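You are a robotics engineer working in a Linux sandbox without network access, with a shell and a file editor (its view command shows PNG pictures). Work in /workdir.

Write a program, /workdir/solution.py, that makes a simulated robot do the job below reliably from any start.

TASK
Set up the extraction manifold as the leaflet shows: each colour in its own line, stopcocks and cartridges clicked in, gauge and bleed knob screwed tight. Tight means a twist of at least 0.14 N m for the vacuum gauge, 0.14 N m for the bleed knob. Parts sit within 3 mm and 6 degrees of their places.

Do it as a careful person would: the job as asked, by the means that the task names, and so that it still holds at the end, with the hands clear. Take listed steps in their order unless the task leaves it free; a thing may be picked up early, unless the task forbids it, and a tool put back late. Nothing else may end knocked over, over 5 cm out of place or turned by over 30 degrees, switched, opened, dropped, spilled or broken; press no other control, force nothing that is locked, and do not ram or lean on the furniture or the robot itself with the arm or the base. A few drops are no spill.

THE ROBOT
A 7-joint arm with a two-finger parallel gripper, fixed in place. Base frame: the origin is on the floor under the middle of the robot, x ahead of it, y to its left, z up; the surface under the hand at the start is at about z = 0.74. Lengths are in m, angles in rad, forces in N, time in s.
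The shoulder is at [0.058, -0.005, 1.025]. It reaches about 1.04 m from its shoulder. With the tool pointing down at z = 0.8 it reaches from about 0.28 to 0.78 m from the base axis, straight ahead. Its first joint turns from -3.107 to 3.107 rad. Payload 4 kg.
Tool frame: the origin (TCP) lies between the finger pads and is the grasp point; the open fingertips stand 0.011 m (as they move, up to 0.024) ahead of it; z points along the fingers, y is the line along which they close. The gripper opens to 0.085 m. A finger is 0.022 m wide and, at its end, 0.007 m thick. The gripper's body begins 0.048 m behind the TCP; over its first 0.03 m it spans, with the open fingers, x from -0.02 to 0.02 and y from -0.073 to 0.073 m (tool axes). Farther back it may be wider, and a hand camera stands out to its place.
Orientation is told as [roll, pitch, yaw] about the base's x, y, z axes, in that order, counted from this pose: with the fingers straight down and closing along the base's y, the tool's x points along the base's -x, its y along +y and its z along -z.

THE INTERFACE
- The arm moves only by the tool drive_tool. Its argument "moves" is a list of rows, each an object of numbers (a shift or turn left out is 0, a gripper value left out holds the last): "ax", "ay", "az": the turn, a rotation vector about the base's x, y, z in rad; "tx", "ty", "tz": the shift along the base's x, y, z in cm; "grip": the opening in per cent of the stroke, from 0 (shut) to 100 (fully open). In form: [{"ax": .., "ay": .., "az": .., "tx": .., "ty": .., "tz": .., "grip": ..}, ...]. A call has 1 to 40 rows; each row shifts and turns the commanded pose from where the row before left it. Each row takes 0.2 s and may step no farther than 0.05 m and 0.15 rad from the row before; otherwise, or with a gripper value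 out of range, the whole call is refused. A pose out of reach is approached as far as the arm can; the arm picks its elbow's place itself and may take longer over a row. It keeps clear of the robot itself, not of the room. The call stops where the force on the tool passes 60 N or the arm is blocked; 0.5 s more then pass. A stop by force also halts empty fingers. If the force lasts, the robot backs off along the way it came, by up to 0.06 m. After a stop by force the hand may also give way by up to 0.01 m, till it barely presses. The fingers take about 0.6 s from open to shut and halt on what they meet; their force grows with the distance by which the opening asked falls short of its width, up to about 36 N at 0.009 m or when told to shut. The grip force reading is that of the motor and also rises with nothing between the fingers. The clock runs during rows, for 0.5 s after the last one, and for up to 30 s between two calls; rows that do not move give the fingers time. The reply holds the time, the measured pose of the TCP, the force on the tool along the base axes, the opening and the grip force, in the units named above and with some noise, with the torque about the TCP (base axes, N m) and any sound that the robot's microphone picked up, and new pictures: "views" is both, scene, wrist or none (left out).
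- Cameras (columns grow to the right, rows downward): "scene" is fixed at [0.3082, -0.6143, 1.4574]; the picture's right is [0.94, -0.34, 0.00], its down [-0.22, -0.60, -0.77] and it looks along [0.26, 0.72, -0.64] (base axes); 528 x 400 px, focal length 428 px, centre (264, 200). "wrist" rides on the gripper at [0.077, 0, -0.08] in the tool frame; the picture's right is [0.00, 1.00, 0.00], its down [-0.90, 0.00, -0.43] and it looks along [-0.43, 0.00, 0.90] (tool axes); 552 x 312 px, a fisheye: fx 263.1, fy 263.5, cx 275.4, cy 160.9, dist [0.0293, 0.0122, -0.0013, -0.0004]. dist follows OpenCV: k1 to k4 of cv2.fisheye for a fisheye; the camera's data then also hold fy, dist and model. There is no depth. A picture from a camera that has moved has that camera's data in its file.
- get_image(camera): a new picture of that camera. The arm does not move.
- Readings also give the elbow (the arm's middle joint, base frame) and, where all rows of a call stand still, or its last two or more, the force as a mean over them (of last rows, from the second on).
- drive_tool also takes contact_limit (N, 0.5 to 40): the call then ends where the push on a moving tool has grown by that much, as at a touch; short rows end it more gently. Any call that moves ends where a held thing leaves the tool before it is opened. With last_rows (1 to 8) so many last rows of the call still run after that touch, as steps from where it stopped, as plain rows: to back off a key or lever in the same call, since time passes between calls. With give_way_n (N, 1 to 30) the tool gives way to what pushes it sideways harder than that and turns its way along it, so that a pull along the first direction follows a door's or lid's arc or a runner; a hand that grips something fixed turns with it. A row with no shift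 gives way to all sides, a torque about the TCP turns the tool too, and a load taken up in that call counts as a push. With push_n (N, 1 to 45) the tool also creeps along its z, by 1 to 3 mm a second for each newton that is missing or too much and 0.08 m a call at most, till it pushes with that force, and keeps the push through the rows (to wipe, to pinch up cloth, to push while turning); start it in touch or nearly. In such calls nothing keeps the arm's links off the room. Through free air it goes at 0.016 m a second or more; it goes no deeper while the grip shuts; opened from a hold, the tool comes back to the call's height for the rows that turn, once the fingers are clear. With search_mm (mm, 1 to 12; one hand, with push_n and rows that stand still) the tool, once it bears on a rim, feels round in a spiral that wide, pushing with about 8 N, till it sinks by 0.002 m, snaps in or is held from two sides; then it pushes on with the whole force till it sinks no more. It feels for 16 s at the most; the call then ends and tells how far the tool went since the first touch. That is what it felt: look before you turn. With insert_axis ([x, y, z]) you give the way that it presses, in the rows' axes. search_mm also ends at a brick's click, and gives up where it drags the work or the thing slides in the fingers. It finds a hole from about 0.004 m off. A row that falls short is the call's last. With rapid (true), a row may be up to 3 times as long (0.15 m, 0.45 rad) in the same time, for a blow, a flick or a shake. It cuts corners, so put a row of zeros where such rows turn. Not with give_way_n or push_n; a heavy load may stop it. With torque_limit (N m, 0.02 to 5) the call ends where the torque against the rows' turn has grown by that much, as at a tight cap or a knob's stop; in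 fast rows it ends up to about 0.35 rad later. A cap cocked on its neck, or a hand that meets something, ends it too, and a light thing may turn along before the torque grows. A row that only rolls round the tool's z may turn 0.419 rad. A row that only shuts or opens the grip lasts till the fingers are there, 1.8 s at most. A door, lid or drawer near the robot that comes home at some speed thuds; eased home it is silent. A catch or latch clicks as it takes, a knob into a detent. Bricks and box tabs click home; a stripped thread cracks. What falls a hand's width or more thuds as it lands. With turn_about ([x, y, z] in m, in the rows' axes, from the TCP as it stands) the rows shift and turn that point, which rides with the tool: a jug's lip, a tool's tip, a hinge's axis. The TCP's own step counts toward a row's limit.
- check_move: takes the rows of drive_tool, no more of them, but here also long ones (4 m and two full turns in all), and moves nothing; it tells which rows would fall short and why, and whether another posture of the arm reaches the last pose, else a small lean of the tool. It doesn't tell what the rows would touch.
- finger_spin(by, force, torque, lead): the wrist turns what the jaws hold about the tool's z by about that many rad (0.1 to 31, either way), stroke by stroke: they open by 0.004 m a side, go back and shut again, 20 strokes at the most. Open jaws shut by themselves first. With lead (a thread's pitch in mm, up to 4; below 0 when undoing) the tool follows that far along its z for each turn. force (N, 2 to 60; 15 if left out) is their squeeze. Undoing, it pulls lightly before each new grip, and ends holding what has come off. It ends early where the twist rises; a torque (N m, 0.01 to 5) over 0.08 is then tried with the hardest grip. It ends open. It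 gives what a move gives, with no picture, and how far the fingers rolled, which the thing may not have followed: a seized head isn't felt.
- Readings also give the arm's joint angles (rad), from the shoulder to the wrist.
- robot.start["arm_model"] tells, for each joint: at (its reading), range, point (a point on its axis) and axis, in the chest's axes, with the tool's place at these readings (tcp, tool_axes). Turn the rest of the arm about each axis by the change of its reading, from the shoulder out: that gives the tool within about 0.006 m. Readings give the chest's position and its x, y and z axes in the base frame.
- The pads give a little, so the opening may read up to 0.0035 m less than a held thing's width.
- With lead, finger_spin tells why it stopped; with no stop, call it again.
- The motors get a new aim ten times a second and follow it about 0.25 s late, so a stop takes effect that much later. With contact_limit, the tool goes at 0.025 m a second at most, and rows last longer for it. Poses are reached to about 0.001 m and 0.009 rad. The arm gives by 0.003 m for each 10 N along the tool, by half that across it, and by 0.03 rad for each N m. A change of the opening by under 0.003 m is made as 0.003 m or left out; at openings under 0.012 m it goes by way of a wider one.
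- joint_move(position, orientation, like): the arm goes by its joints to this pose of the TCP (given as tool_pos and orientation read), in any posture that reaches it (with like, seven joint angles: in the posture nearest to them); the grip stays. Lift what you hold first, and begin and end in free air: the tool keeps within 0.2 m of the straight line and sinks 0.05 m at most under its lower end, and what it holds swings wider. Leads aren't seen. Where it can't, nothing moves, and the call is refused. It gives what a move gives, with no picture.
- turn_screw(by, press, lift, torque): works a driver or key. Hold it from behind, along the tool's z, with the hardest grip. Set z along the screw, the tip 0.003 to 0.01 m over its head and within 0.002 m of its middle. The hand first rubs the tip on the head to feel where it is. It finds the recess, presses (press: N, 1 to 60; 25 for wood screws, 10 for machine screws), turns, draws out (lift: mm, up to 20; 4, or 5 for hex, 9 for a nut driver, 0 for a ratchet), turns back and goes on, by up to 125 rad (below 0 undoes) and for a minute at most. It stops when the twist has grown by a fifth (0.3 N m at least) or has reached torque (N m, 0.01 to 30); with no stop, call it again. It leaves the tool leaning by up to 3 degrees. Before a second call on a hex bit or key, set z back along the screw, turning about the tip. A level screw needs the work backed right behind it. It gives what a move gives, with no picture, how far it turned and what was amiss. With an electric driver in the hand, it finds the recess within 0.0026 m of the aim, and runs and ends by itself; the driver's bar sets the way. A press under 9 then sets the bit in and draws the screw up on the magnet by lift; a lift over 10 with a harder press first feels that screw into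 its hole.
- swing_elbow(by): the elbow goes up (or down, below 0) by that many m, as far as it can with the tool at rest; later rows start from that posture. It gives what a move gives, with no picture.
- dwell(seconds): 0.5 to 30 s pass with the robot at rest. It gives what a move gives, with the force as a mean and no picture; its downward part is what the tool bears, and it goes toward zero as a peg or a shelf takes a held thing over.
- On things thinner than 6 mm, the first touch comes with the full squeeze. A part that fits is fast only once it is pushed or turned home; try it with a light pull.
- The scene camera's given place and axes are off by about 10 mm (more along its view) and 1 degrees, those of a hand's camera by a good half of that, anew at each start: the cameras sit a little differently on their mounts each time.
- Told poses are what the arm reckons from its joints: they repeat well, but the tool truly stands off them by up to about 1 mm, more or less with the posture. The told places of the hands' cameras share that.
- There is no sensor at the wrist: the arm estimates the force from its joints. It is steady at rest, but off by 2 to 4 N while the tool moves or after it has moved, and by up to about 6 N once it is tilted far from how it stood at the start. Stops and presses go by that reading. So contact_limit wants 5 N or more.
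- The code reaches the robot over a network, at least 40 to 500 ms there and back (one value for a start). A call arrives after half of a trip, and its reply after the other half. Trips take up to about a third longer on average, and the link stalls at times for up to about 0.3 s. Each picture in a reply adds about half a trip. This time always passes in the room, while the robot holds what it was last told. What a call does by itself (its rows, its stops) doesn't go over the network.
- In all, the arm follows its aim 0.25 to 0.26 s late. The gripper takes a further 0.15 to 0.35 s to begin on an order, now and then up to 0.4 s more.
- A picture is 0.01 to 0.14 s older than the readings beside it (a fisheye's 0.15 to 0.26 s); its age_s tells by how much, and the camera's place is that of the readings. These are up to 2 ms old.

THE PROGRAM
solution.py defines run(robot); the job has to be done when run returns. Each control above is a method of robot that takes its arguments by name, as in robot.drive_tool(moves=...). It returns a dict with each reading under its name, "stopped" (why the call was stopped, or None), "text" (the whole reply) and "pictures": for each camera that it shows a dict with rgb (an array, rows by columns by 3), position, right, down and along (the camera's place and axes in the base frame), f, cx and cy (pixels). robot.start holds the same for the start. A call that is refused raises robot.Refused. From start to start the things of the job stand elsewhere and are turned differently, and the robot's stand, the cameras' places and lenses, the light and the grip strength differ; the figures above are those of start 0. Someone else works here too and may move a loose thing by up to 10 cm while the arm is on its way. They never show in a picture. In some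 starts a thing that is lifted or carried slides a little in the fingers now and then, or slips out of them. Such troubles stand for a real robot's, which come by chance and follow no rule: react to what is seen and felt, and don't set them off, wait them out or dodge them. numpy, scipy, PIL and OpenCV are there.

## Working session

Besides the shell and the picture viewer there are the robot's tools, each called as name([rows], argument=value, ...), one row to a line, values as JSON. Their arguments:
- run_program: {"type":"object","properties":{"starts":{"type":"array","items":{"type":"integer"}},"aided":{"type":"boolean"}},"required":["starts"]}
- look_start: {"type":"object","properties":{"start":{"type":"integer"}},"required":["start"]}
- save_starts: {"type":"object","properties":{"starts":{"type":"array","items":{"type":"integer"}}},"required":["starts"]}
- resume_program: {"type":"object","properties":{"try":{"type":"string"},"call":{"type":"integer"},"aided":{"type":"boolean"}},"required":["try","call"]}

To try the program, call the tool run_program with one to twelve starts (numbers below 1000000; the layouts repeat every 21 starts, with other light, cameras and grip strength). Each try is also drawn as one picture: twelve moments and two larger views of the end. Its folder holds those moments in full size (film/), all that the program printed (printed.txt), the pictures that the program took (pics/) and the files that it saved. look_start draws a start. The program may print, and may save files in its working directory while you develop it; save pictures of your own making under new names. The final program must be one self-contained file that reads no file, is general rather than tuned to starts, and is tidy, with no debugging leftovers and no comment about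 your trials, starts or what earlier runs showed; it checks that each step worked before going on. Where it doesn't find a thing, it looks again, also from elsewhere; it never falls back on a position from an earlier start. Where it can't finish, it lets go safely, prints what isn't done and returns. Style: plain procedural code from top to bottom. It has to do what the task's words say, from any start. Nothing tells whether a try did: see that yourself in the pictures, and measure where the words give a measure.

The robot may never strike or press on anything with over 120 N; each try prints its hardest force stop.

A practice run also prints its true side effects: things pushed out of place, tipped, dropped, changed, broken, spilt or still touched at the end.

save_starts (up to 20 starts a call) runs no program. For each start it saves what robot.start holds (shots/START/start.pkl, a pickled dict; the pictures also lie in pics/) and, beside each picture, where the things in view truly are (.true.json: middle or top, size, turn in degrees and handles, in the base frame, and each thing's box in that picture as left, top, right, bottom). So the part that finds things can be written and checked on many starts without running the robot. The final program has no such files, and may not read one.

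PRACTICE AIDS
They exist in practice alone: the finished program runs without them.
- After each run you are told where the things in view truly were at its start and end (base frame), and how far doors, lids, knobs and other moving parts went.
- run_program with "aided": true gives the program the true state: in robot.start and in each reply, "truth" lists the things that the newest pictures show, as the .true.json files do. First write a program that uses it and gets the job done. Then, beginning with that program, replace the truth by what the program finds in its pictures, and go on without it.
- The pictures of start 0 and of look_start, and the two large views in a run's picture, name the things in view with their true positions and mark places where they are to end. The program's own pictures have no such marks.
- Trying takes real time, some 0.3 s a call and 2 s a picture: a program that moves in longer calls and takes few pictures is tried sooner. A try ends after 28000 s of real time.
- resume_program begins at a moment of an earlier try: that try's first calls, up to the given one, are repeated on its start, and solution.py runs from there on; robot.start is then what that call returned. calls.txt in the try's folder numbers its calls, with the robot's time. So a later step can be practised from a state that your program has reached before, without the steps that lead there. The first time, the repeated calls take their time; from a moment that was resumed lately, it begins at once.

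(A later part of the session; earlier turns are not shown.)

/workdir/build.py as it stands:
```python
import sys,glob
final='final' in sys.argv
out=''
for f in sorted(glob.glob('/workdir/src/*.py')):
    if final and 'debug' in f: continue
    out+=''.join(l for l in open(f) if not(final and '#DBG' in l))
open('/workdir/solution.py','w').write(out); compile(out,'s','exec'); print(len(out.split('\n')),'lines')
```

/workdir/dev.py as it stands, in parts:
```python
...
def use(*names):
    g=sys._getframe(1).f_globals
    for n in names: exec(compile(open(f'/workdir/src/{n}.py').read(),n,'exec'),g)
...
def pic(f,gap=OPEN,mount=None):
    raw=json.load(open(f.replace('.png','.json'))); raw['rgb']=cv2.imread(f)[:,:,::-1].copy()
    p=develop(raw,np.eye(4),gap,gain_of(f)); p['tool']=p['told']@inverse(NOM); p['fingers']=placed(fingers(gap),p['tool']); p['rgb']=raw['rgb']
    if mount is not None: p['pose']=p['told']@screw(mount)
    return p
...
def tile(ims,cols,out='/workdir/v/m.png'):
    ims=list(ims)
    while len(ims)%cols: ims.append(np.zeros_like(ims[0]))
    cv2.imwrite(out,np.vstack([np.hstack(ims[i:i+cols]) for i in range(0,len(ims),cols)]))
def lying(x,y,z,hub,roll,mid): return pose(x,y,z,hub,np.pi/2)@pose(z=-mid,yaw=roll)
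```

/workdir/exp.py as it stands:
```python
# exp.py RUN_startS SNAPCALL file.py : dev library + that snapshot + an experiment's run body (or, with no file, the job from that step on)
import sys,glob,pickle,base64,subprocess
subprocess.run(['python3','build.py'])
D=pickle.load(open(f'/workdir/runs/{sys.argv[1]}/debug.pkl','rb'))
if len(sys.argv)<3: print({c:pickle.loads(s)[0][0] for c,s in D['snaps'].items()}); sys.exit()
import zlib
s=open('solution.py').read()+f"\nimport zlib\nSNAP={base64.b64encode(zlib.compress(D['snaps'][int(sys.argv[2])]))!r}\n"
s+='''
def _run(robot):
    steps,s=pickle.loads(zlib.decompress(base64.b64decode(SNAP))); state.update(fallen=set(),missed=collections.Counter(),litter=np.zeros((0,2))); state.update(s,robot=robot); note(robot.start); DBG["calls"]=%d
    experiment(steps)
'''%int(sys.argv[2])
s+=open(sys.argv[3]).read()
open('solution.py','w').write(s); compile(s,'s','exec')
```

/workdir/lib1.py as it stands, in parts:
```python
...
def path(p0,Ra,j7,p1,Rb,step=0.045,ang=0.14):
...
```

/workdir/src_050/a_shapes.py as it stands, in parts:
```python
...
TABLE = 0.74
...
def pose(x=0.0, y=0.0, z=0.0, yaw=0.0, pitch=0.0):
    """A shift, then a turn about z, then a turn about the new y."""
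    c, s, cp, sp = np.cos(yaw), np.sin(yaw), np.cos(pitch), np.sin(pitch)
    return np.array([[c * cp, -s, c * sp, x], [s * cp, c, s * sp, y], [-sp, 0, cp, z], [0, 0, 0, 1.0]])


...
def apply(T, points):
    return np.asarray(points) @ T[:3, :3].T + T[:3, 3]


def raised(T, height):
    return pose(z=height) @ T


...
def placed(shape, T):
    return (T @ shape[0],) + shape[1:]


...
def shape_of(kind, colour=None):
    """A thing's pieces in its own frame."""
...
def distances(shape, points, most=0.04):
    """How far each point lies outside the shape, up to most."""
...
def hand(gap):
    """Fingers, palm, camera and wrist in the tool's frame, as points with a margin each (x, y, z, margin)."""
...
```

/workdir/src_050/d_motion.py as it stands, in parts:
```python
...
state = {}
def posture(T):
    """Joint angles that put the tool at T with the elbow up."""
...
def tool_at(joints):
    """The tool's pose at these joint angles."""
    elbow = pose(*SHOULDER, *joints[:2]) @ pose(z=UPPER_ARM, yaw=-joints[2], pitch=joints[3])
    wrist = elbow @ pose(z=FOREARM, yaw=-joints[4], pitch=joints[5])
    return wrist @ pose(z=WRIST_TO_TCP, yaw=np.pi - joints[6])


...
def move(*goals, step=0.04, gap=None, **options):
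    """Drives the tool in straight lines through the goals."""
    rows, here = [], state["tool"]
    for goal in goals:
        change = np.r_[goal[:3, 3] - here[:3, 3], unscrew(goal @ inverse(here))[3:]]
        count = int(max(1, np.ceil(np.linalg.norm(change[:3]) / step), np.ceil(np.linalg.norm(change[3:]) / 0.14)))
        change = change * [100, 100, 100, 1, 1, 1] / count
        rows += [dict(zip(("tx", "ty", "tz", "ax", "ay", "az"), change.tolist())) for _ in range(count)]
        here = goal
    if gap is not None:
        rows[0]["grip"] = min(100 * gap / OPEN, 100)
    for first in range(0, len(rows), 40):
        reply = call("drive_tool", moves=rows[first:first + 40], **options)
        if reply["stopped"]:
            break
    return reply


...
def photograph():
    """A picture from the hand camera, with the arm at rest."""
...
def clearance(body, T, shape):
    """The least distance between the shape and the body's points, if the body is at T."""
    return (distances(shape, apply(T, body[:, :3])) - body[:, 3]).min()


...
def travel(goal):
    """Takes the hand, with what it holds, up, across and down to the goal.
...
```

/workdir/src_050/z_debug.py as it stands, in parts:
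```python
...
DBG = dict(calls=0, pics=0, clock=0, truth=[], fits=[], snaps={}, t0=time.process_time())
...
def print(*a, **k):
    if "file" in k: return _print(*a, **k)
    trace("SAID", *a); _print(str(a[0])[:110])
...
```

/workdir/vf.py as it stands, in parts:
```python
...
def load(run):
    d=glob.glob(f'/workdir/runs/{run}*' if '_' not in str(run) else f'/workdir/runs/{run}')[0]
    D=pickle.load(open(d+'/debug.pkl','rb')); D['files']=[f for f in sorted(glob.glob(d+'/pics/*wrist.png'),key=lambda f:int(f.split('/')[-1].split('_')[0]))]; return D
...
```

```bash
cd /workdir && cat runs/053_start3012/log.txt | cut -c1-260; python3 - <<'E'
from vf import *
tile([cv2.imread(f'runs/051_start3012/pics/{i}_wrist.png') for i in (507,511,532,536,541,602,606,624,628)],3)
E
```

```text
[727 2304s cpu0] by_joints [ 0.44 -0.19  0.83] [-0.41  0.54  0.    1.96  0.14  0.58 -0.97] from [-0.59  0.54 -0.03  1.96 -0.12  0.59  1.07]
[728 2311s cpu0]    -> clock: 2310.8
tool_pos: [0.4401, -0.1923, 0.827]
orientation: [0.002, 0.101, 1.868]
ft_force: [-0.3, 1.7, 0.3]
torque: [-0.34, -0.1, -0.22]
finger_gap: 0.0448
grip_force: 0.0
joint angles: [-0.41, 0.5 [-0.41  0.54  0.01  1.96  0.13  0.59 -0.97]
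[729 2312s cpu1] by_joints [ 0.43 -0.21  0.83] [-0.57  0.54  0.    1.94 -0.15  0.6   1.1 ] from [-0.41  0.54  0.01  1.96  0.13  0.59 -0.97]
[730 2319s cpu1]    -> clock: 2319.1
tool_pos: [0.4324, -0.2076, 0.8266]
orientation: [-0.002, 0.096, -2.731]
ft_force: [-0.4, -0.1, 1.3]
torque: [0.02, -0.02, -0.19]
finger_gap: 0.0448
grip_force: 0.1
joint angles: [-0.592 [-0.59  0.55 -0.03  1.94 -0.12  0.6   1.07]
[731 2320s cpu1]   confirm #0 cup2 0.65 d -5.6,-0.5,0.1 r -0.2,-0.1,-1.1 T:-0.1,-0.4,-0.8 tilt90
[731 2320s cpu1]   confirm #1 cup2 0.60 d -0.2,0.0,0.0 r -0.0,-0.0,-0.3 T:-0.2,-0.3,-0.8 tilt90
[731 2320s cpu1] grip ('cup', 2) (0, False)
[733 2323s cpu1] move 1 [ 0.43 -0.21  0.85] [-0.57  0.5   0.    1.92 -0.13  0.68  1.08] off 0.001 [-0.59  0.5  -0.03  1.92 -0.11  0.68  1.06]
[733 2323s cpu1] by_joints [ 0.43 -0.19  0.85] [ 0.05  0.57  0.    2.38 -1.42 -0.74  0.27] from [-0.59  0.5  -0.03  1.92 -0.11  0.68  1.06]
[734 2329s cpu1]    -> clock: 2328.8
tool_pos: [0.4311, -0.1888, 0.852]
orientation: [0.003, 0.784, 1.967]
ft_force: [1.7, 3.1, 2.5]
torque: [-0.1, 0.34, -0.51]
finger_gap: 0.0448
grip_force: 0.1
joint angles: [0.08, 0.567, [ 0.08  0.57  0.05  2.38 -1.42 -0.71  0.28]
[735 2330s cpu1] move 1 [ 0.43 -0.19  0.83] [ 0.05  0.65  0.    2.39 -1.33 -0.75  0.14] off 0.001 [ 0.08  0.65  0.04  2.38 -1.32 -0.73  0.14]
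[736 2331s cpu1]   recheck #2 cup2 0.55 d -0.1,-0.0,-0.1 r 0.0,0.0,0.1 T:-0.4,-0.3,-0.9 tilt90
[737 2333s cpu1] move 1 [ 0.43 -0.19  0.81] [ 0.05  0.72  0.    2.39 -1.25 -0.77  0.04] off 0.001 [ 0.05  0.72  0.01  2.39 -1.24 -0.76  0.03]
[738 2334s cpu1] move 1 [ 0.43 -0.19  0.79] [ 0.05  0.77  0.    2.39 -1.21 -0.79 -0.02] off 0.000 [ 0.05  0.78  0.01  2.39 -1.2  -0.8  -0.04]
[739 2336s cpu1] move 1 [ 0.43 -0.19  0.77] [ 0.05  0.86  0.    2.38 -1.14 -0.82 -0.13] off 0.001 [ 0.04  0.86 -0.    2.38 -1.12 -0.83 -0.12]
[740 2337s cpu1]   grasp cup2 gap 0.0285 force 19.600 off [-0.03 -0.42  0.27]
[741 2339s cpu1] move 2 [ 0.43 -0.19  0.82] [ 0.04  0.68  0.    2.39 -1.28 -0.76  0.09] off 0.001 [ 0.06  0.68  0.02  2.4  -1.27 -0.75  0.08]
[741 2339s cpu1] hold [[-0.7  -0.   -0.71  0.02]
 [-0.    1.   -0.    0.  ]
 [ 0.71  0.   -0.7   0.04]
 [ 0.    0.    0.    1.  ]] [ 0.06  0.68  0.02  2.4  -1.27 -0.75  0.08]
[742 2341s cpu2] move 6 [ 0.43 -0.19  1.02] [ 0.05  0.12  0.    2.17  1.05  0.87 -1.94] off 0.001 [-0.02  0.12 -0.06  2.17 -2.08 -0.87  1.2 ]
[742 2341s cpu2] by_joints [0.59 0.09 1.03] [-0.22  0.68  0.    1.24 -0.75  1.53 -1.12] from [-0.02  0.12 -0.06  2.17 -2.08 -0.87  1.2 ]
[742 2341s cpu2]    REFUSED [ 0.43 -0.19  1.02] [-0.02  0.12 -0.06  2.17 -2.08 -0.87  1.2 ] [0.59 0.09 1.03] [-0.22  0.68  0.    1.24 -0.75  1.53 -1.12]
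[742 2341s cpu2]    -> None [-0.02  0.12 -0.06  2.17 -2.08 -0.87  1.2 ]
[743 2345s cpu2] move 20 [0.59 0.09 1.03] [-0.22  0.68  0.    1.24 -0.75  1.53 -1.12] off 0.294 [-0.14 -0.01  0.1   2.54 -0.58 -0.43 -0.46]
[743 2345s cpu2]    SHORT [ 45.74 -16.66 101.57] [ 59.12   9.47 102.87] [-0.05  0.71 -0.7 ] [-0.14 -0.01  0.1   2.54 -0.58 -0.43 -0.46] [-0.22  0.68  0.    1.24 -0.75  1.53 -1.12] 'ow: [0.057, -0.0048, 1.4461]\nout of reach, approached as far as the arm can: r
[743 2345s cpu2] TROUBLE the arm stopped short (out of reach) [[-0.04 -0.69  0.73  0.46]
 [-0.83 -0.38 -0.41 -0.17]
 [ 0.55 -0.62 -0.55  1.02]
 [ 0.    0.    0.    1.  ]] [-0.14 -0.01  0.1   2.54 -0.58 -0.43 -0.46] clock: 2344.8
tool_pos: [0.4574, -0.1666, 1.0157]
orientation: [-0.843, 0.588, 1.519]
ft_force: [-2.8, 3.1, 2.9]
torque: [-0.08, 0.14, -0.36]
finger_gap: 0.0285
grip_force: 19.9
joint angles: [-0.138, -0.005, 0.099, 2.545, -0.576, -0.426, -0.461]
elbow: [0.057, -0.0048, 1.4461]
out of reach, approached as far as the arm can: row 6 (row 6: joint 4 at its end (1 is at the shoulder); short by 0.006 m and 0.122 rad)
joints allow a turn about the tool's z of: [2.618, -3.491]
chest position: [-0.0001, 0.0001, 1.0249]
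chest axes: [[1.0, 0.0, 0.0], [0.0, 1.0, 0.0], [0.0, 0.0, 1.0]] Traceback (most recent call last):
  File "solution.py", line 1977, in experiment
    hover(name)
    ~~~~~^^^^^^
  File "solution.py", line 1525, in hover
    travel(raised(goal, PARTS[name[0]].depth + 0.03))
    ~~~~~~^^^^^^^^^^^^^^^^^^^^^^^^^^^^^^^^^^^^^^^^^^^
  File "solution.py", line 948, in travel
    arrived(by_joints(across[-1]) or move(*across[1:]), across[-1])
    ~~~~~~~^^^^^^^^^^^^^^^^^^^^^^^^^^^^^^^^^^^^^^^^^^^^^^^^^^^^^^^^
  File "solution.py", line 979, in arrived
    raise Stuck(f"the arm stopped short ({reply['stopped'] or 'out of reach'})")
<run_path>.Stuck: the arm stopped short (out of reach)

[743 2345s cpu2] END pics 3
```

View /workdir/v/m.png

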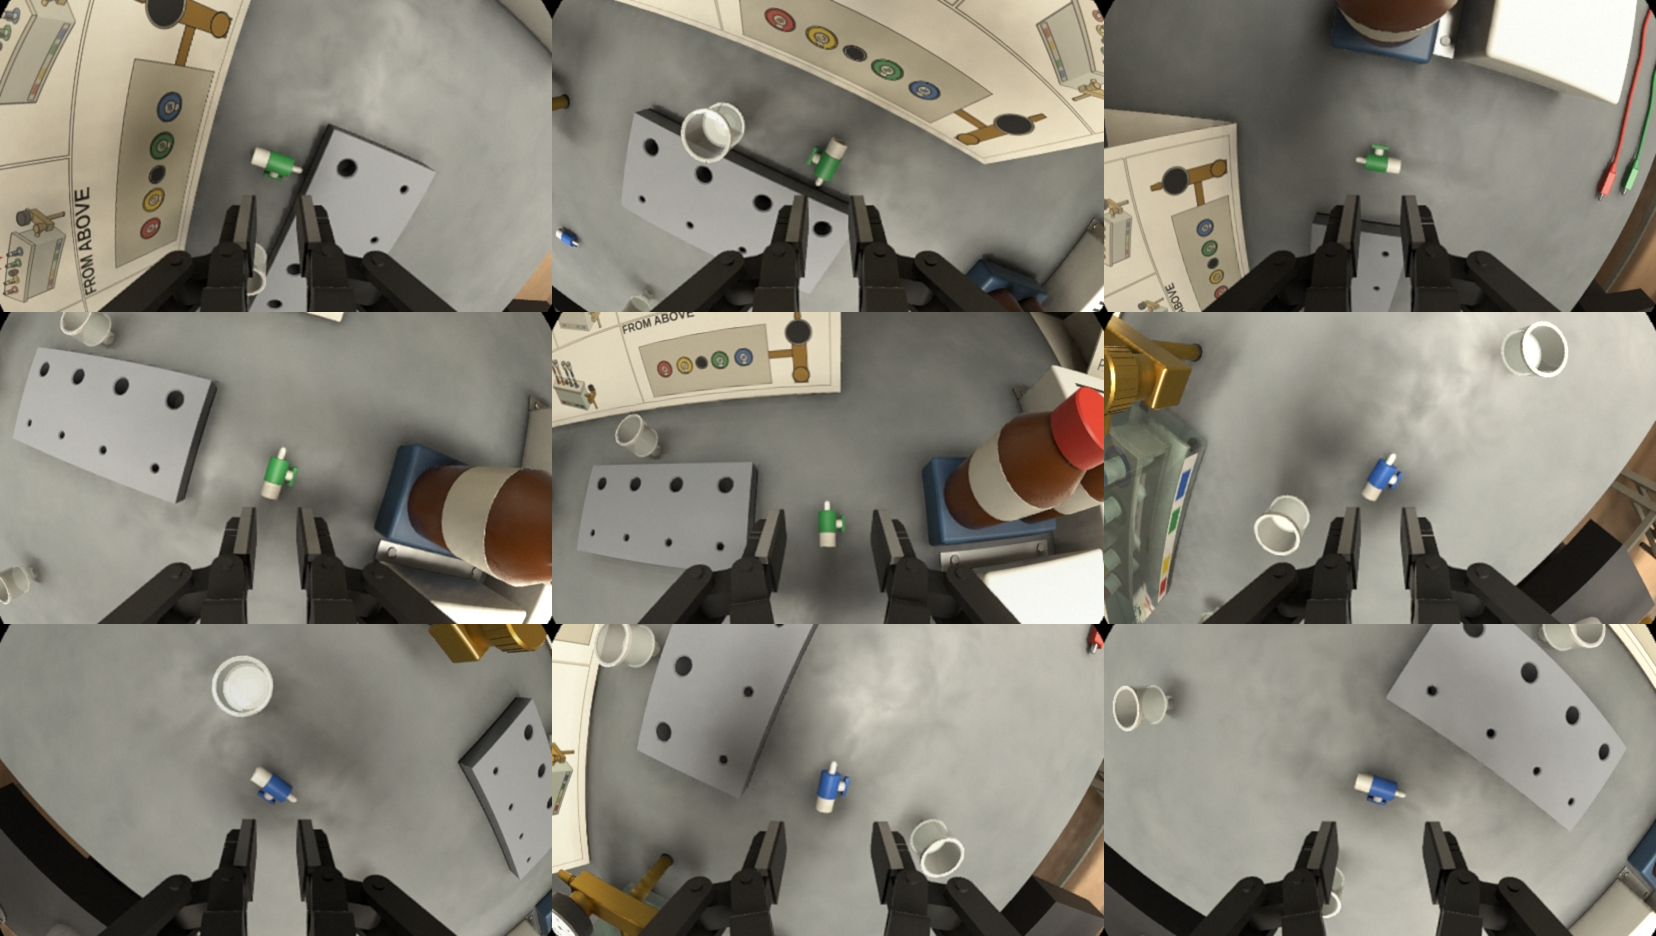

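```bash
cd /workdir && python3 - <<'E'
from vf import *
tile([cv2.imread(f'runs/051_start3004/pics/{i}_wrist.png') for i in (1032,1035,1039,1052,1055,1064,1097,1100,1220)],3)
E
sed -n 965,1000p runs/051_start3004/calls.txt | sed 's/drive_tool//' | tr '\n' ';'; grep -n "DBG" src/d_motion.py; grep -h REFUSED runs/050_*/log.txt | wc -l; grep -h by_joints runs/050_*/log.txt | wc -l; cat runs/050_*/calls.txt | grep -c joint_move
```

```text
965 2594.0 s joint_move;966 2596.0 s ;967 2596.7 s ;968 2598.0 s ;969 2604.8 s joint_move;970 2605.6 s ;971 2606.8 s ;972 2614.8 s joint_move;973 2615.9 s ;974 2616.7 s ;975 2618.0 s ;976 2618.7 s ;977 2620.3 s ;978 2621.4 s ;979 2622.8 s ;980 2625.4 s ;981 2628.0 s joint_move;982 2628.8 s ;983 2630.1 s ;984 2632.3 s joint_move;985 2633.5 s ;986 2634.2 s ;987 2635.5 s ;988 2642.3 s joint_move;989 2643.1 s ;990 2645.8 s joint_move;991 2646.6 s ;992 2651.3 s joint_move;993 2652.1 s ;994 2657.0 s joint_move;995 2657.7 s ;996 2663.5 s joint_move;997 2664.4 s ;998 2665.2 s ;999 2666.2 s ;1000 2676.2 s joint_move;108:    trace_picture(picture)  #DBG
211:    trace_route(routes)  #DBG
226:        trace("   REFUSED", state["tool"][:3, 3], state["joints"], goal[:3, 3], posture(goal))  #DBG
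234:        trace("   SHORT1", state["tool"][:3, 3] * 100, goal[:3, 3] * 100, goal[:3, 2], state["joints"], posture(goal), repr(reply["text"][250:400]))  #DBG
237:        trace("   SHORT2", state["tool"][:3, 3] * 100, state["joints"], repr(reply["text"][250:400]))  #DBG
244:        trace("   SHORT", state["tool"][:3, 3] * 100, goal[:3, 3] * 100, goal[:3, 2], state["joints"], posture(goal), repr(reply["text"][250:400]))  #DBG
14
0
1892
```

View /workdir/v/m.png

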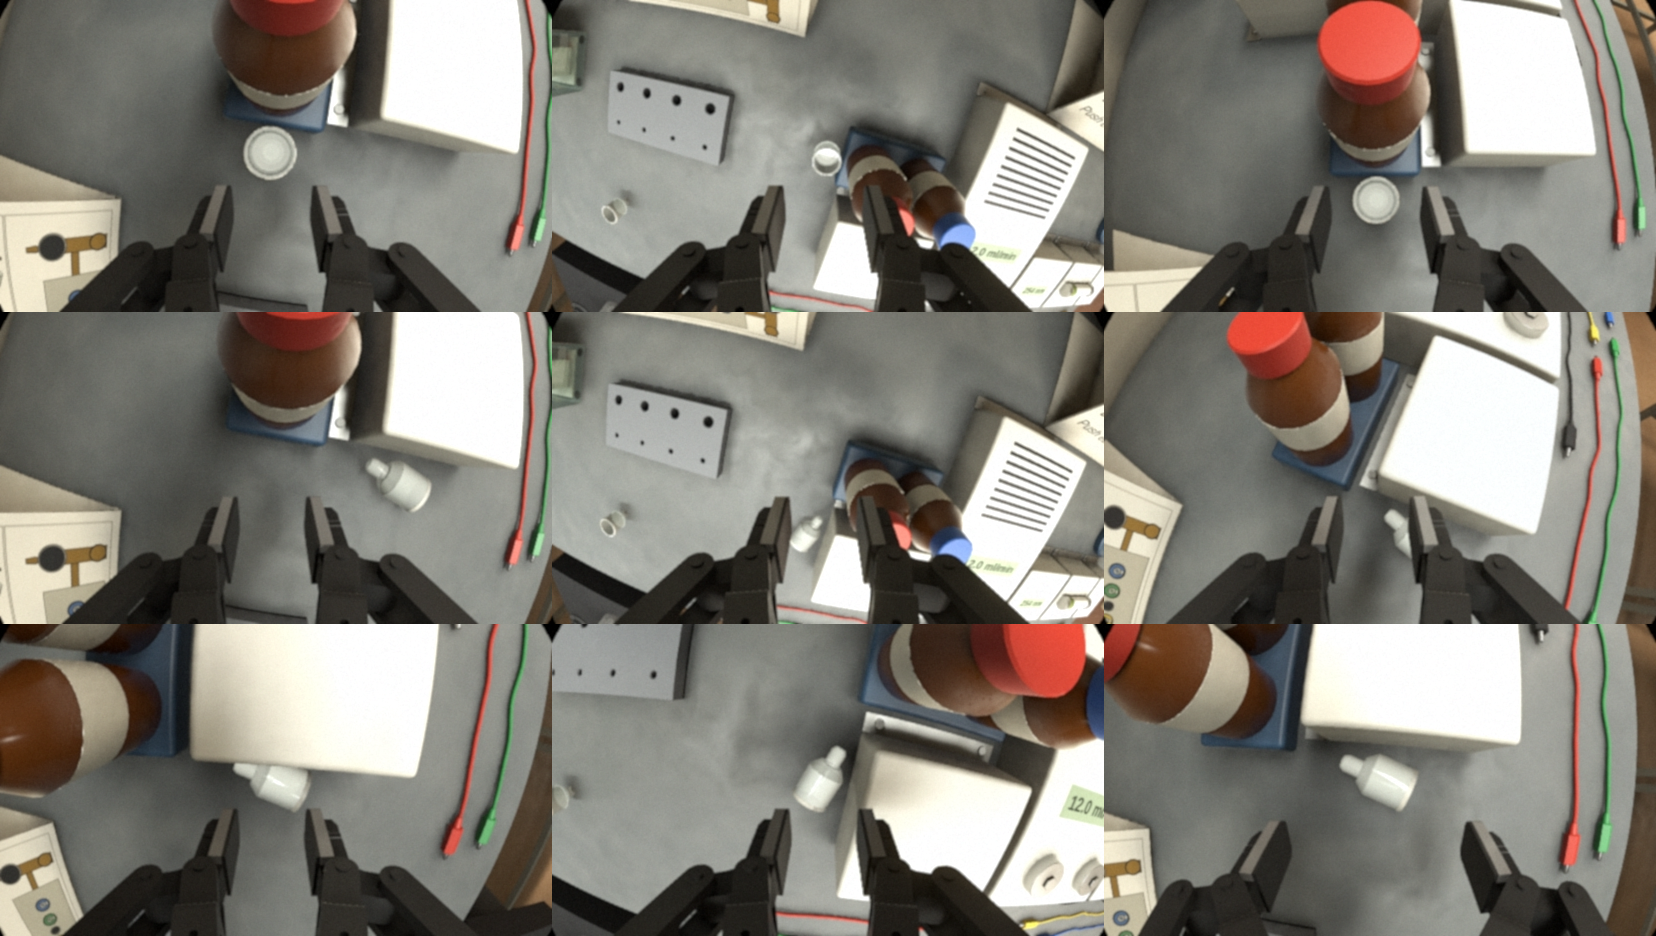

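```bash
cd /workdir && python3 - <<'E'
from vf import *
tile([cv2.imread(f'runs/051_start3012/pics/{i}_wrist.png') for i in (634,643,653,655,665,667)],3)
E
sed -n 586,612p runs/051_start3012/calls.txt | sed 's/drive_tool//' | tr '\n' ';'; grep -h "seek" runs/04[29]_*/log.txt runs/050_*/log.txt runs/03[78]_*/log.txt | awk '$1+0==0{c=substr($1,2)+0; if(c>150) print}' | grep cup | cut -c1-150
```

```text
586 1828.3 s joint_move;587 1829.8 s ;588 1830.8 s ;589 1832.8 s ;590 1833.8 s ;591 1835.8 s ;592 1838.2 s ;593 1839.7 s ;594 1841.4 s ;595 1842.5 s ;596 1848.3 s joint_move;597 1849.3 s ;598 1850.4 s ;599 1857.5 s joint_move;600 1858.5 s ;601 1861.2 s ;602 1866.3 s joint_move;603 1867.4 s ;604 1869.7 s ;605 1871.1 s ;606 1872.5 s ;607 1874.0 s ;608 1875.6 s ;609 1878.6 s joint_move;610 1879.6 s ;611 1886.7 s joint_move;612 1887.7 s ;[793 2084s cpu129]   seek #221 cup3 0.38 d -42.1,-58.9,3.8 r -31.5,58.9,50.1 at 0.502 -0.225 0.744 56 lying T:0.2,0.9,0.2 tilt64
[870 2346s cpu255]   seek #244 cup2 0.50 d 0.3,0.5,0.5 r 1.2,0.3,-0.0 at 0.555 -0.003 0.946 30 T:-0.1,0.4,0.6 tilt2
[743 1930s cpu128]   seek #204 cup2 0.48 d -5.3,104.1,14.3 r 68.1,70.3,-67.9 at 0.479 -0.298 0.754 -88 lying T:0.0,-1.0,-0.8 tilt90
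[881 2296s cpu175]   seek #235 cup3 0.19 d -24.2,-24.1,17.4 r 1.0,-1.3,58.5 at 0.642 -0.275 0.762 66 lying T:none
[912 2359s cpu184]   seek #237 cup3 0.16 d 21.2,416.7,111.7 r 10.3,35.4,-161.1 at 0.663 0.142 0.873 -98 lying T:none
[916 2381s cpu194]   seek #239 cup3 0.26 d 2.5,15.0,0.3 r 0.6,-0.2,0.6 at 0.665 0.157 0.874 -98 lying T:none
[920 2404s cpu203]   seek #241 cup3 0.23 d 4.6,-1.9,-10.6 r -25.4,7.0,-14.5 at 0.670 0.155 0.863 -112 lying T:none
[948 2472s cpu213]   seek #243 cup3 0.22 d 1.0,0.5,0.4 r 1.0,-0.5,-3.4 at 0.671 0.156 0.863 -116 lying T:none
[954 2496s cpu222]   seek #245 cup3 0.21 d -0.4,0.0,-0.2 r -0.5,0.3,1.2 at 0.671 0.156 0.863 -115 lying T:none
[972 2552s cpu228]   seek #248 cup3 0.23 d -11.9,-9.2,44.2 r 109.4,69.5,68.9 at 0.659 0.146 0.907 0 lying T:none
[1001 2610s cpu235]   seek #250 cup3 0.22 d -1.5,17.9,-43.9 r -100.3,-77.1,-64.0 at 0.657 0.164 0.863 -104 lying T:none
[1007 2634s cpu241]   seek #252 cup3 0.22 d 0.0,-0.0,-0.0 r -0.0,0.0,-0.0 at 0.657 0.164 0.863 -104 lying T:none
[1011 2655s cpu247]   seek #254 cup3 0.22 d -0.0,0.0,-0.0 r -0.0,0.0,0.0 at 0.657 0.164 0.863 -104 lying T:none
[1039 2720s cpu254]   seek #256 cup3 0.23 d 0.0,-0.2,-0.1 r -0.3,0.1,-0.7 at 0.657 0.164 0.863 -105 lying T:none
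[1045 2740s cpu262]   seek #258 cup3 0.23 d 0.0,0.0,0.0 r 0.0,-0.0,-0.0 at 0.657 0.164 0.863 -105 lying T:none
[1065 2806s cpu269]   seek #261 cup3 0.11 d -20.1,-4.7,-0.1 r -0.3,-0.2,71.0 at 0.637 0.159 0.863 -34 lying T:none
[1094 2866s cpu278]   seek #263 cup3 0.24 d 28.3,-2.2,10.5 r 24.9,11.1,-61.9 at 0.665 0.157 0.874 -97 lying T:none
[1098 2888s cpu287]   seek #265 cup3 0.22 d 0.1,-0.1,0.0 r 0.1,0.0,-0.3 at 0.665 0.157 0.874 -97 lying T:none
[1102 2910s cpu296]   seek #267 cup3 0.24 d -0.1,-0.1,0.3 r 0.6,-0.1,0.2 at 0.665 0.157 0.874 -97 lying T:none
[1130 2977s cpu306]   seek #269 cup3 0.20 d 5.2,-2.0,-10.8 r -25.8,6.9,-14.1 at 0.670 0.155 0.863 -112 lying T:none
[1136 3000s cpu315]   seek #271 cup3 0.22 d 0.7,0.2,0.1 r 0.3,-0.1,-3.7 at 0.671 0.155 0.863 -115 lying T:none
[1154 3057s cpu322]   seek #274 cup3 0.21 d -12.4,-9.4,44.1 r 109.9,68.8,69.5 at 0.659 0.146 0.907 0 lying T:none
[1184 3118s cpu330]   seek #276 cup3 0.25 d -4.8,24.0,-33.9 r -74.6,-66.0,-74.3 at 0.654 0.170 0.874 -97 lying T:none
[1192 3148s cpu338]   seek #278 cup3 0.25 d 0.0,-0.0,0.0 r 0.0,-0.0,-0.0 at 0.654 0.170 0.874 -97 lying T:none
[1200 3178s cpu346]   seek #280 cup3 0.25 d -0.0,-0.0,0.0 r 0.0,-0.0,0.0 at 0.654 0.170 0.874 -97 lying T:none
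[1233 3252s cpu355]   seek #282 cup3 0.22 d 2.7,-5.1,-9.8 r -23.8,4.5,-6.8 at 0.657 0.165 0.864 -103 lying T:none
[1241 3281s cpu362]   seek #284 cup3 0.22 d -0.0,0.0,-0.0 r -0.0,0.0,0.0 at 0.657 0.165 0.864 -103 lying T:none
[1267 3352s cpu367]   seek #287 cup3 0.10 d -20.1,-7.0,0.0 r 0.1,-0.0,77.7 at 0.637 0.158 0.864 -26 lying T:none
[1297 3414s cpu375]   seek #289 cup3 0.11 d -31.0,-174.7,10.0 r 31.2,-2.6,-134.2 at 0.606 -0.017 0.874 -163 lying T:none
[1303 3444s cpu382]   seek #291 cup3 0.11 d -0.0,0.0,0.0 r 0.0,-0.0,0.0 at 0.606 -0.017 0.874 -163 lying T:none
[1311 3475s cpu389]   seek #293 cup3 0.11 d 0.0,-0.0,0.0 r 0.0,-0.0,-0.0 at 0.606 -0.017 0.874 -163 lying T:none
[1345 3554s cpu397]   seek #295 cup3 0.16 d 62.6,174.0,-10.5 r -12.8,22.7,24.4 at 0.668 0.157 0.863 -138 lying T:none
[1349 3574s cpu404]   seek #297 cup3 0.17 d -89.1,-25.0,0.0 r -0.0,-0.2,-163.3 at 0.579 0.132 0.863 58 lying T:none
[1374 3639s cpu410]   seek #300 cup3 0.28 d 67.2,146.4,-85.2 r -0.6,0.2,27.6 at 0.646 0.278 0.778 86 lying T:none
[1404 3699s cpu419]   seek #302 cup3 0.19 d 1.2,3.4,-1.4 r 3.8,-0.3,-6.4 at 0.647 0.282 0.777 79 lying T:none
[1409 3724s cpu428]   seek #304 cup3 0.16 d -0.6,0.5,-0.4 r 1.1,-0.2,-1.1 at 0.647 0.282 0.776 78 lying T:none
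[1413 3747s cpu437]   seek #306 cup3 0.20 d 0.1,-2.0,1.3 r -3.5,0.7,0.8 at 0.647 0.280 0.778 79 lying T:none
[1442 3815s cpu446]   seek #308 cup3 0.21 d -0.4,1.0,-0.7 r 1.9,-0.4,-1.2 at 0.647 0.281 0.777 78 lying T:none
[1447 3840s cpu455]   seek #310 cup3 0.20 d -0.2,1.0,-0.6 r 1.7,-0.4,-0.2 at 0.646 0.282 0.776 77 lying T:none
[1464 3896s cpu461]   seek #313 cup3 0.19 d 41.3,160.7,12.1 r 4.0,43.6,-161.4 at 0.688 0.443 0.788 -88 lying T:none
[1494 3957s cpu471]   seek #315 cup3 0.13 d -24.6,-301.3,85.2 r -0.4,0.0,-11.0 at 0.663 0.142 0.874 -99 lying T:none
[1498 3979s cpu479]   seek #317 cup3 0.13 d 0.0,-0.0,-0.0 r -0.0,0.0,-0.0 at 0.663 0.142 0.874 -99 lying T:none
[1502 4001s cpu488]   seek #319 cup3 0.13 d -0.0,0.0,0.0 r 0.0,-0.0,0.0 at 0.663 0.142 0.874 -99 lying T:none
[1530 4068s cpu497]   seek #321 cup3 0.26 d -9.1,28.3,0.1 r 0.1,-0.0,3.1 at 0.654 0.170 0.874 -96 lying T:none
[1538 4099s cpu505]   seek #323 cup3 0.26 d -0.0,-0.0,-0.0 r -0.0,0.0,0.0 at 0.654 0.170 0.874 -96 lying T:none
[1564 4176s cpu511]   seek #326 cup3 0.25 d 43.9,226.1,-85.5 r -0.2,0.0,7.6 at 0.698 0.396 0.788 -89 lying T:none
[1594 4236s cpu520]   seek #328 cup3 0.17 d -118.3,-265.1,75.2 r -8.7,-32.6,145.5 at 0.579 0.131 0.863 59 lying T:none
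[1601 4262s cpu528]   seek #330 cup3 0.15 d -16.0,-179.1,0.0 r -0.0,0.1,-0.4 at 0.563 -0.048 0.863 58 lying T:none
[1609 4293s cpu537]   seek #332 cup3 0.15 d -0.0,0.0,0.0 r -0.0,0.0,-0.0 at 0.563 -0.048 0.863 58 lying T:none
[1643 4375s cpu546]   seek #334 cup3 0.14 d 1.1,0.5,0.2 r -0.4,0.2,2.5 at 0.565 -0.048 0.864 61 lying T:none
[1649 4406s cpu555]   seek #336 cup3 0.14 d 15.1,177.2,-0.1 r 0.2,-0.1,-1.3 at 0.580 0.130 0.863 60 lying T:none
[745 1999s cpu161]   seek #208 cup1 0.27 d -96.4,-16.6,14.7 r -13.1,90.6,12.7 at 0.535 -0.347 0.755 16 lying T:13.2,3.5,0.2 tilt64
[754 1940s cpu133]   seek #208 cup2 0.32 d -37.7,97.5,13.8 r 52.4,77.5,-53.2 at 0.447 -0.304 0.754 -68 lying T:0.7,-0.3,-0.8 tilt90
[707 1897s cpu162]   seek #201 cup2 0.58 d -0.6,1.8,0.0 r 0.0,0.0,0.0 at 0.670 -0.192 0.740 0 T:0.7,1.9,-6.0 tilt2
[738 1956s cpu166]   seek #203 cup2 0.72 d -0.3,2.3,0.0 r 0.0,0.0,0.0 at 0.670 -0.192 0.740 0 T:1.1,2.4,-6.0 tilt2
[858 2394s cpu200]   seek #226 cup1 0.48 d -9.6,-1.4,14.4 r 124.6,7.1,-123.4 at 0.550 -0.306 0.754 -173 lying T:-1.0,-0.3,-0.8 tilt90
[778 2164s cpu185]   seek #211 cup1 0.66 d 115.8,-17.7,14.1 r -122.4,9.2,123.1 at 0.677 -0.320 0.754 171 lying T:1.4,1.2,-0.8 tilt90
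[670 2127s cpu165]   seek #186 cup0 0.18 d -0.8,-109.7,3.6 r -48.7,50.3,77.7 at 0.513 -0.162 0.744 87 lying T:0.4,1.6,0.2 tilt64
```

View /workdir/v/m.png

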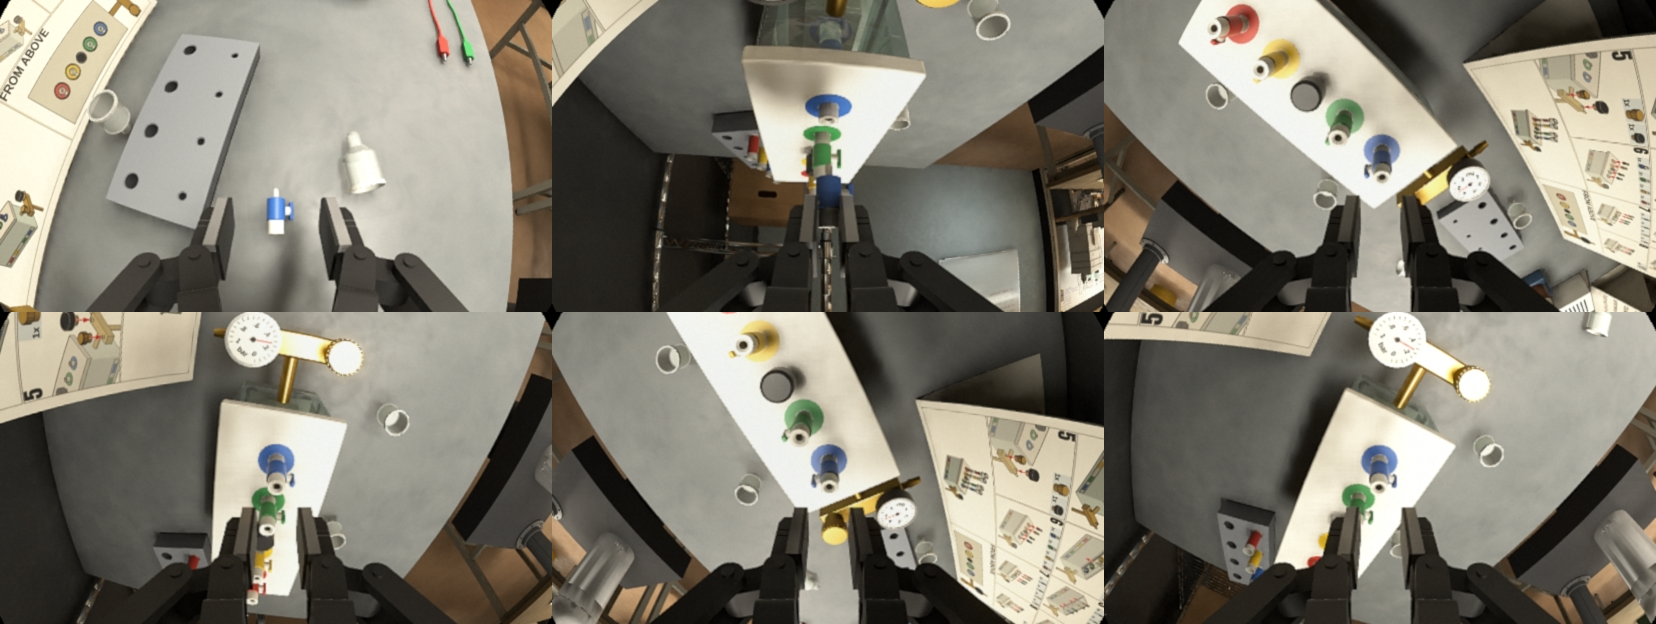

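```bash
cd /workdir && sed -n 572,592p runs/051_start3012/calls.txt | sed 's/drive_tool//' | tr '\n' ';'; echo; sed -n 415,432p runs/051_start3012/calls.txt | sed 's/drive_tool//' | tr '\n' ';'; echo; cat dev.py | head -60; python3 - <<'E'
import json
for i in (452,456,462,624,628,634):
    d=json.load(open(f'runs/051_start3012/pics/{i}_wrist.json')); print(i,d['position'],d['right'],d['along'])
E
```

```text
572 1791.1 s joint_move;573 1792.2 s ;574 1793.3 s ;575 1797.1 s ;576 1798.4 s ;577 1809.7 s joint_move;578 1810.9 s ;579 1812.0 s ;580 1813.7 s ;581 1814.8 s ;582 1816.9 s ;583 1818.3 s ;584 1820.0 s ;585 1822.5 s ;586 1828.3 s joint_move;587 1829.8 s ;588 1830.8 s ;589 1832.8 s ;590 1833.8 s ;591 1835.8 s ;592 1838.2 s ;
415 1383.2 s ;416 1384.6 s ;417 1386.3 s ;418 1388.4 s ;419 1399.5 s joint_move;420 1400.5 s ;421 1401.6 s ;422 1403.7 s ;423 1404.8 s ;424 1406.6 s ;425 1409.3 s ;426 1410.8 s ;427 1412.4 s ;428 1413.5 s ;429 1424.8 s joint_move;430 1425.9 s ;431 1427.0 s ;432 1439.5 s joint_move;
import glob,json,sys,time,pickle
def use(*names):
    g=sys._getframe(1).f_globals
    for n in names: exec(compile(open(f'/workdir/src/{n}.py').read(),n,'exec'),g)
use('a_shapes','b_vision')
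np.set_printoptions(precision=4,suppress=True,linewidth=170)
NOM=np.eye(4); NOM[:3,3]=CAMERA; NOM[:3,:3]=np.array([[0,1,0],[-0.902,0,-0.432],[-0.432,0,0.902]]).T
import os
@functools.lru_cache(None)
def gain_in(d):
    f=d+'/001_wrist.png'
    fs=sorted(glob.glob(d+'/*wrist.png'),key=lambda f:int(f.split('/')[-1].split('_')[0]))
    return whitening(cv2.imread(fs[min(1,len(fs)-1)])[...,::-1].astype(np.float32)/255,None)
def gain_of(f): return gain_in(os.path.dirname(f))
def pic(f,gap=OPEN,mount=None):
    raw=json.load(open(f.replace('.png','.json'))); raw['rgb']=cv2.imread(f)[:,:,::-1].copy()
    p=develop(raw,np.eye(4),gap,gain_of(f)); p['tool']=p['told']@inverse(NOM); p['fingers']=placed(fingers(gap),p['tool']); p['rgb']=raw['rgb']
    if mount is not None: p['pose']=p['told']@screw(mount)
    return p
M12=np.load('/workdir/mount12.npy')
def P(run,n,gap=OPEN,mount=M12): return pic(glob.glob(f'/workdir/runs/{run:03d}_*/pics/{n:03d}_wrist.png')[0],gap,mount)
def overlay(p,shapes,size=400,margin=12,blockers=[],text=''):
    ms=[measure(p,s,1.5,blockers) for s in shapes]; pts=np.concatenate([m[0] for m in ms]); good=np.concatenate([m[3]&(abs(m[1])<.9) for m in ms])
    uv=project(p,pts) if len(pts) else np.array([[0,0],[552,312.]])
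    c=(uv.min(0)+uv.max(0))/2; h=np.ptp(uv,axis=0).max()/2+margin; k=size/(2*h)
    A=np.array([[k,0,size/2-k*c[0]],[0,k,size/2-k*c[1]]]); im=cv2.warpAffine(p['rgb'][:,:,::-1].copy(),A,(size,size),flags=cv2.INTER_CUBIC)
    for u,g in zip(uv@A[:,:2].T+A[:,2],good): cv2.circle(im,tuple(u.round().astype(int).tolist()),1,(255,255,0) if g else (255,0,255),-1)
    cv2.putText(im,text,(3,12),0,0.42,(0,0,0),3); cv2.putText(im,text,(3,12),0,0.42,(0,255,255),1)
    return im
def tile(ims,cols,out='/workdir/v/m.png'):
    ims=list(ims)
    while len(ims)%cols: ims.append(np.zeros_like(ims[0]))
    cv2.imwrite(out,np.vstack([np.hstack(ims[i:i+cols]) for i in range(0,len(ims),cols)]))
def lying(x,y,z,hub,roll,mid): return pose(x,y,z,hub,np.pi/2)@pose(z=-mid,yaw=roll)
452 [0.519, -0.203, 0.9059] [-0.9062, -0.423, -0.0001] [-0.143, 0.3067, -0.941]
456 [0.5427, -0.1194, 0.9059] [0.5265, -0.8501, 0.0069] [-0.2785, -0.1801, -0.9435]
462 [0.4822, -0.103, 0.9327] [-0.9741, -0.2263, -0.0059] [0.1162, -0.4775, -0.8709]
624 [0.5192, -0.2023, 0.9062] [-0.9063, -0.4225, -0.0002] [-0.143, 0.307, -0.9409]
628 [0.5439, -0.1205, 0.9062] [0.5207, -0.8538, -0.0015] [-0.2862, -0.1728, -0.9425]
634 [0.4887, -0.1237, 0.9378] [-0.9735, -0.2287, 0.0001] [0.0764, -0.325, -0.9426]
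```

```bash
cd /workdir && cat > t62.py <<'E'
from dev import *
use('c_search','d_motion','e_things','f_job')
def trace(*a): pass
trace_route=trace
D=pickle.load(open('runs/052_start3012/debug.pkl','rb'))
steps,s=pickle.loads(D['snaps'][500]); state.update(s)
print({k:v[:3,3].round(3) for k,v in state['things'].items() if k[0] in('cup','stopcock')})
def tool(i): return pic(f'runs/051_start3012/pics/{i}_wrist.png')['tool']
for a,b in ((456,462),(628,634)):
    A,B=tool(a),tool(b); print(A[:3,3],posture(A),B[:3,3],posture(B))
    state.update(tool=A,joints=posture(A),gap=0.045,held=None)
    state['things']['stopcock',3]=lying(0.5,-0.17,0.747,1.8,0,0.0175)
    cup=placed(shape_of('cup'),pose(0.415,-0.15,TABLE))
    def follow(path):
        print(' follow',[p[:3,3].round(3) for p in path],'cup',[round(clearance(hand(0.045),p,cup),3) for p in path]); state.update(tool=path[-1],joints=posture(path[-1]))
    def by_joints(goal):
        q0,q1=state['joints'],posture(goal); print(' joints',q0,q1)
        for s in np.linspace(0,1,11):
            T=tool_at(q0+s*(q1-q0)); pts=apply(T,hand(0.045)[:,:3]); print('   ',T[:3,3],'low %.3f'%pts[:,2].min(),'cup %.3f'%(distances(cup,pts,0.2).min()))
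        state.update(tool=goal,joints=q1); return {'stopped':None}
    travel(B)
E
python3 t62.py
```

```text
{('stopcock', 0): array([0.585, 0.212, 0.862]), ('stopcock', 1): array([0.587, 0.172, 0.862]), ('stopcock', 2): array([0.592, 0.108, 0.862]), ('stopcock', 3): array([ 0.434, -0.047,  0.747]), ('cup', 0): array([0.472, 0.21 , 0.74 ]), ('cup', 1): array([ 0.654, -0.19 ,  0.74 ]), ('cup', 2): array([ 0.415, -0.15 ,  0.74 ]), ('cup', 3): array([0.467, 0.028, 0.74 ])}
[ 0.4853 -0.1556  0.818 ] [-0.409   0.5975  0.      1.8768 -0.1504  0.605   1.0851] [ 0.4877 -0.1237  0.8238] [ 0.3216  0.8383  0.      2.0577 -1.8229 -1.0025  0.2843]
 follow [array([ 0.485, -0.156,  0.843]), array([ 0.485, -0.156,  0.868]), array([ 0.485, -0.156,  0.893])] cup [np.float64(0.032), np.float64(0.032), np.float64(0.032)]
 joints [-0.409   0.4653  0.      1.7954 -0.1172  0.8166  1.0415] [ 0.3216  0.6626  0.      2.0512  1.2139  1.0573 -2.6544]
    [ 0.4853 -0.1556  0.893 ] low 0.870 cup 0.089
    [ 0.4626 -0.1445  0.8766] low 0.854 cup 0.071
    [ 0.4426 -0.1392  0.865 ] low 0.840 cup 0.058
    [ 0.4269 -0.1386  0.858 ] low 0.829 cup 0.047
    [ 0.4167 -0.1413  0.8551] low 0.823 cup 0.039
    [ 0.4129 -0.1456  0.8559] low 0.822 cup 0.035
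    [ 0.416  -0.1494  0.8599] low 0.824 cup 0.036
    [ 0.4259 -0.151   0.8663] low 0.830 cup 0.043
    [ 0.442  -0.1483  0.8744] low 0.840 cup 0.061
    [ 0.4631 -0.1397  0.8836] low 0.854 cup 0.080
    [ 0.4877 -0.1237  0.893 ] low 0.871 cup 0.089
 follow [array([ 0.488, -0.124,  0.858]), array([ 0.488, -0.124,  0.824])] cup [np.float64(0.032), np.float64(0.032)]
[ 0.4857 -0.1558  0.8185] [-0.4106  0.6007  0.      1.8665 -0.1508  0.6201  1.0785] [ 0.4892 -0.1259  0.8268] [ 0.2267  0.7248  0.      2.0589  1.2383  0.8471 -2.6551]
 follow [array([ 0.486, -0.156,  0.844]), array([ 0.486, -0.156,  0.869])] cup [np.float64(0.032), np.float64(0.032)]
 joints [-0.4106  0.51    0.      1.8169 -0.1271  0.7591  1.048 ] [ 0.2267  0.6225  0.      2.0442  1.1462  0.8905 -2.5126]
    [ 0.4856 -0.1558  0.8685] low 0.845 cup 0.068
    [ 0.4676 -0.1474  0.8568] low 0.835 cup 0.053
    [ 0.4521 -0.1431  0.8485] low 0.824 cup 0.043
    [ 0.4403 -0.1421  0.8433] low 0.816 cup 0.035
    [ 0.433  -0.1433  0.841 ] low 0.811 cup 0.029
    [ 0.4305 -0.1455  0.8414] low 0.809 cup 0.026
    [ 0.4332 -0.1474  0.844 ] low 0.810 cup 0.027
    [ 0.441  -0.1476  0.8485] low 0.814 cup 0.035
    [ 0.4534 -0.1449  0.8544] low 0.821 cup 0.051
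    [ 0.4698 -0.138   0.8612] low 0.832 cup 0.057
    [ 0.4892 -0.126   0.8685] low 0.845 cup 0.066
 follow [array([ 0.489, -0.126,  0.848]), array([ 0.489, -0.126,  0.827])] cup [np.float64(0.032), np.float64(0.032)]
```

```bash
cd /workdir && cat > x1.py <<'E'
def experiment(steps):
    def cups():
        photograph(); return [(np.round(t["centre"],3),t["tilt"]) for t in DBG["truth"] if "cup" in t["name"]]
    trace("at",state["tool"][:3,3],state["joints"],state["gap"],cups())
    B=tool_at(np.array([0.2267,0.6225,0,2.0442,1.1462,0.8905,-2.5126]))
    A=state["tool"]; qa=state["joints"]
    for up in (0.05,0.03,0.02,0.01,0.0):
        move(raised(A,up)); q=state["joints"]
        r=by_joints(raised(B,up)); 
        low=min(distances(placed(shape_of("cup"),pose(0.415,-0.15,TABLE)),apply(tool_at(q+s*(state["joints"]-q)),hand(0.045)[:,:3]),0.2).min() for s in np.linspace(0,1,41))
        trace("up",up,q,state["joints"],r["clock"],"model",low,cups())
        move(raised(B,0.08)); by_joints(raised(A,0.08)); trace("back",cups())
E
python3 exp.py 052_start3012 500 x1.py
```

```text
1965 lines
```

resume_program(try="051_start3012", call=576, aided=true)

```text
start 3012: the program ran to its end; ended at 1934 s after 31 calls; force stops 0; side effects: none; picture: runs/054_start3012/film.png
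truly, at the start (base frame, m): glass vacuum chamber middle [0.6, 0.111, 0.794], turned -86.0 degrees; tube carrier middle [0.461, 0.4, 0.783], turned 119.0 degrees; chamber lid middle [0.363, 0.16, 0.76], turned 83.0 degrees; collection tube middle [0.7, 0.367, 0.784], turned -74.0 degrees; sample cup middle [0.472, 0.211, 0.764], turned -10.0 degrees; collection tube middle [0.675, 0.456, 0.784], turned -74.0 degrees; sample cup middle [0.466, 0.029, 0.764], turned 34.0 degrees; collection tube middle [0.712, 0.323, 0.784], turned -74.0 degrees; sample cup middle [0.654, -0.189, 0.764], turned -175.0 degrees; collection tube middle [0.687, 0.412, 0.784], turned -74.0 degrees; sample cup middle [0.415, -0.15, 0.764], turned -173.0 degrees; stopcock middle [0.416, -0.067, 0.746], turned 155.0 degrees; sorbent cartridge middle [0.666, 0.31, 0.779], turned -74.0 degrees; stopcock middle [0.486, -0.052, 0.746], turned 76.0 degrees; sorbent cartridge middle [0.654, 0.354, 0.779], turned -74.0 degrees; stopcock middle [0.656, -0.259, 0.746], turned 91.0 degrees
truly, at the end (base frame, m): glass vacuum chamber middle [0.599, 0.111, 0.794], turned -86.0 degrees; tube carrier middle [0.587, 0.14, 0.794], turned -86.0 degrees; chamber lid middle [0.588, 0.142, 0.861], turned -86.0 degrees; sample cup middle [0.472, 0.211, 0.764], turned -10.0 degrees; sample cup middle [0.466, 0.029, 0.764], turned 34.0 degrees; sample cup middle [0.654, -0.189, 0.764], turned -175.0 degrees; collection tube middle [0.592, 0.069, 0.797], turned 169.0 degrees; sample cup middle [0.438, -0.203, 0.755], turned -157.0 degrees; stopcock middle [0.58, 0.214, 0.879], turned -86.0 degrees; sorbent cartridge middle [0.666, 0.31, 0.779], turned -74.0 degrees; stopcock middle [0.611, 0.173, 0.866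], turned 22.0 degrees; sorbent cartridge middle [0.654, 0.354, 0.779], turned -74.0 degrees; stopcock middle [0.587, 0.11, 0.879], turned -87.0 degrees; sorbent cartridge middle [0.629, 0.443, 0.779], turned -74.0 degrees; stopcock middle [0.491, -0.151, 0.746], turned -167.0 degrees; sorbent cartridge middle [0.641, 0.399, 0.779], turned -74.0 degrees
```

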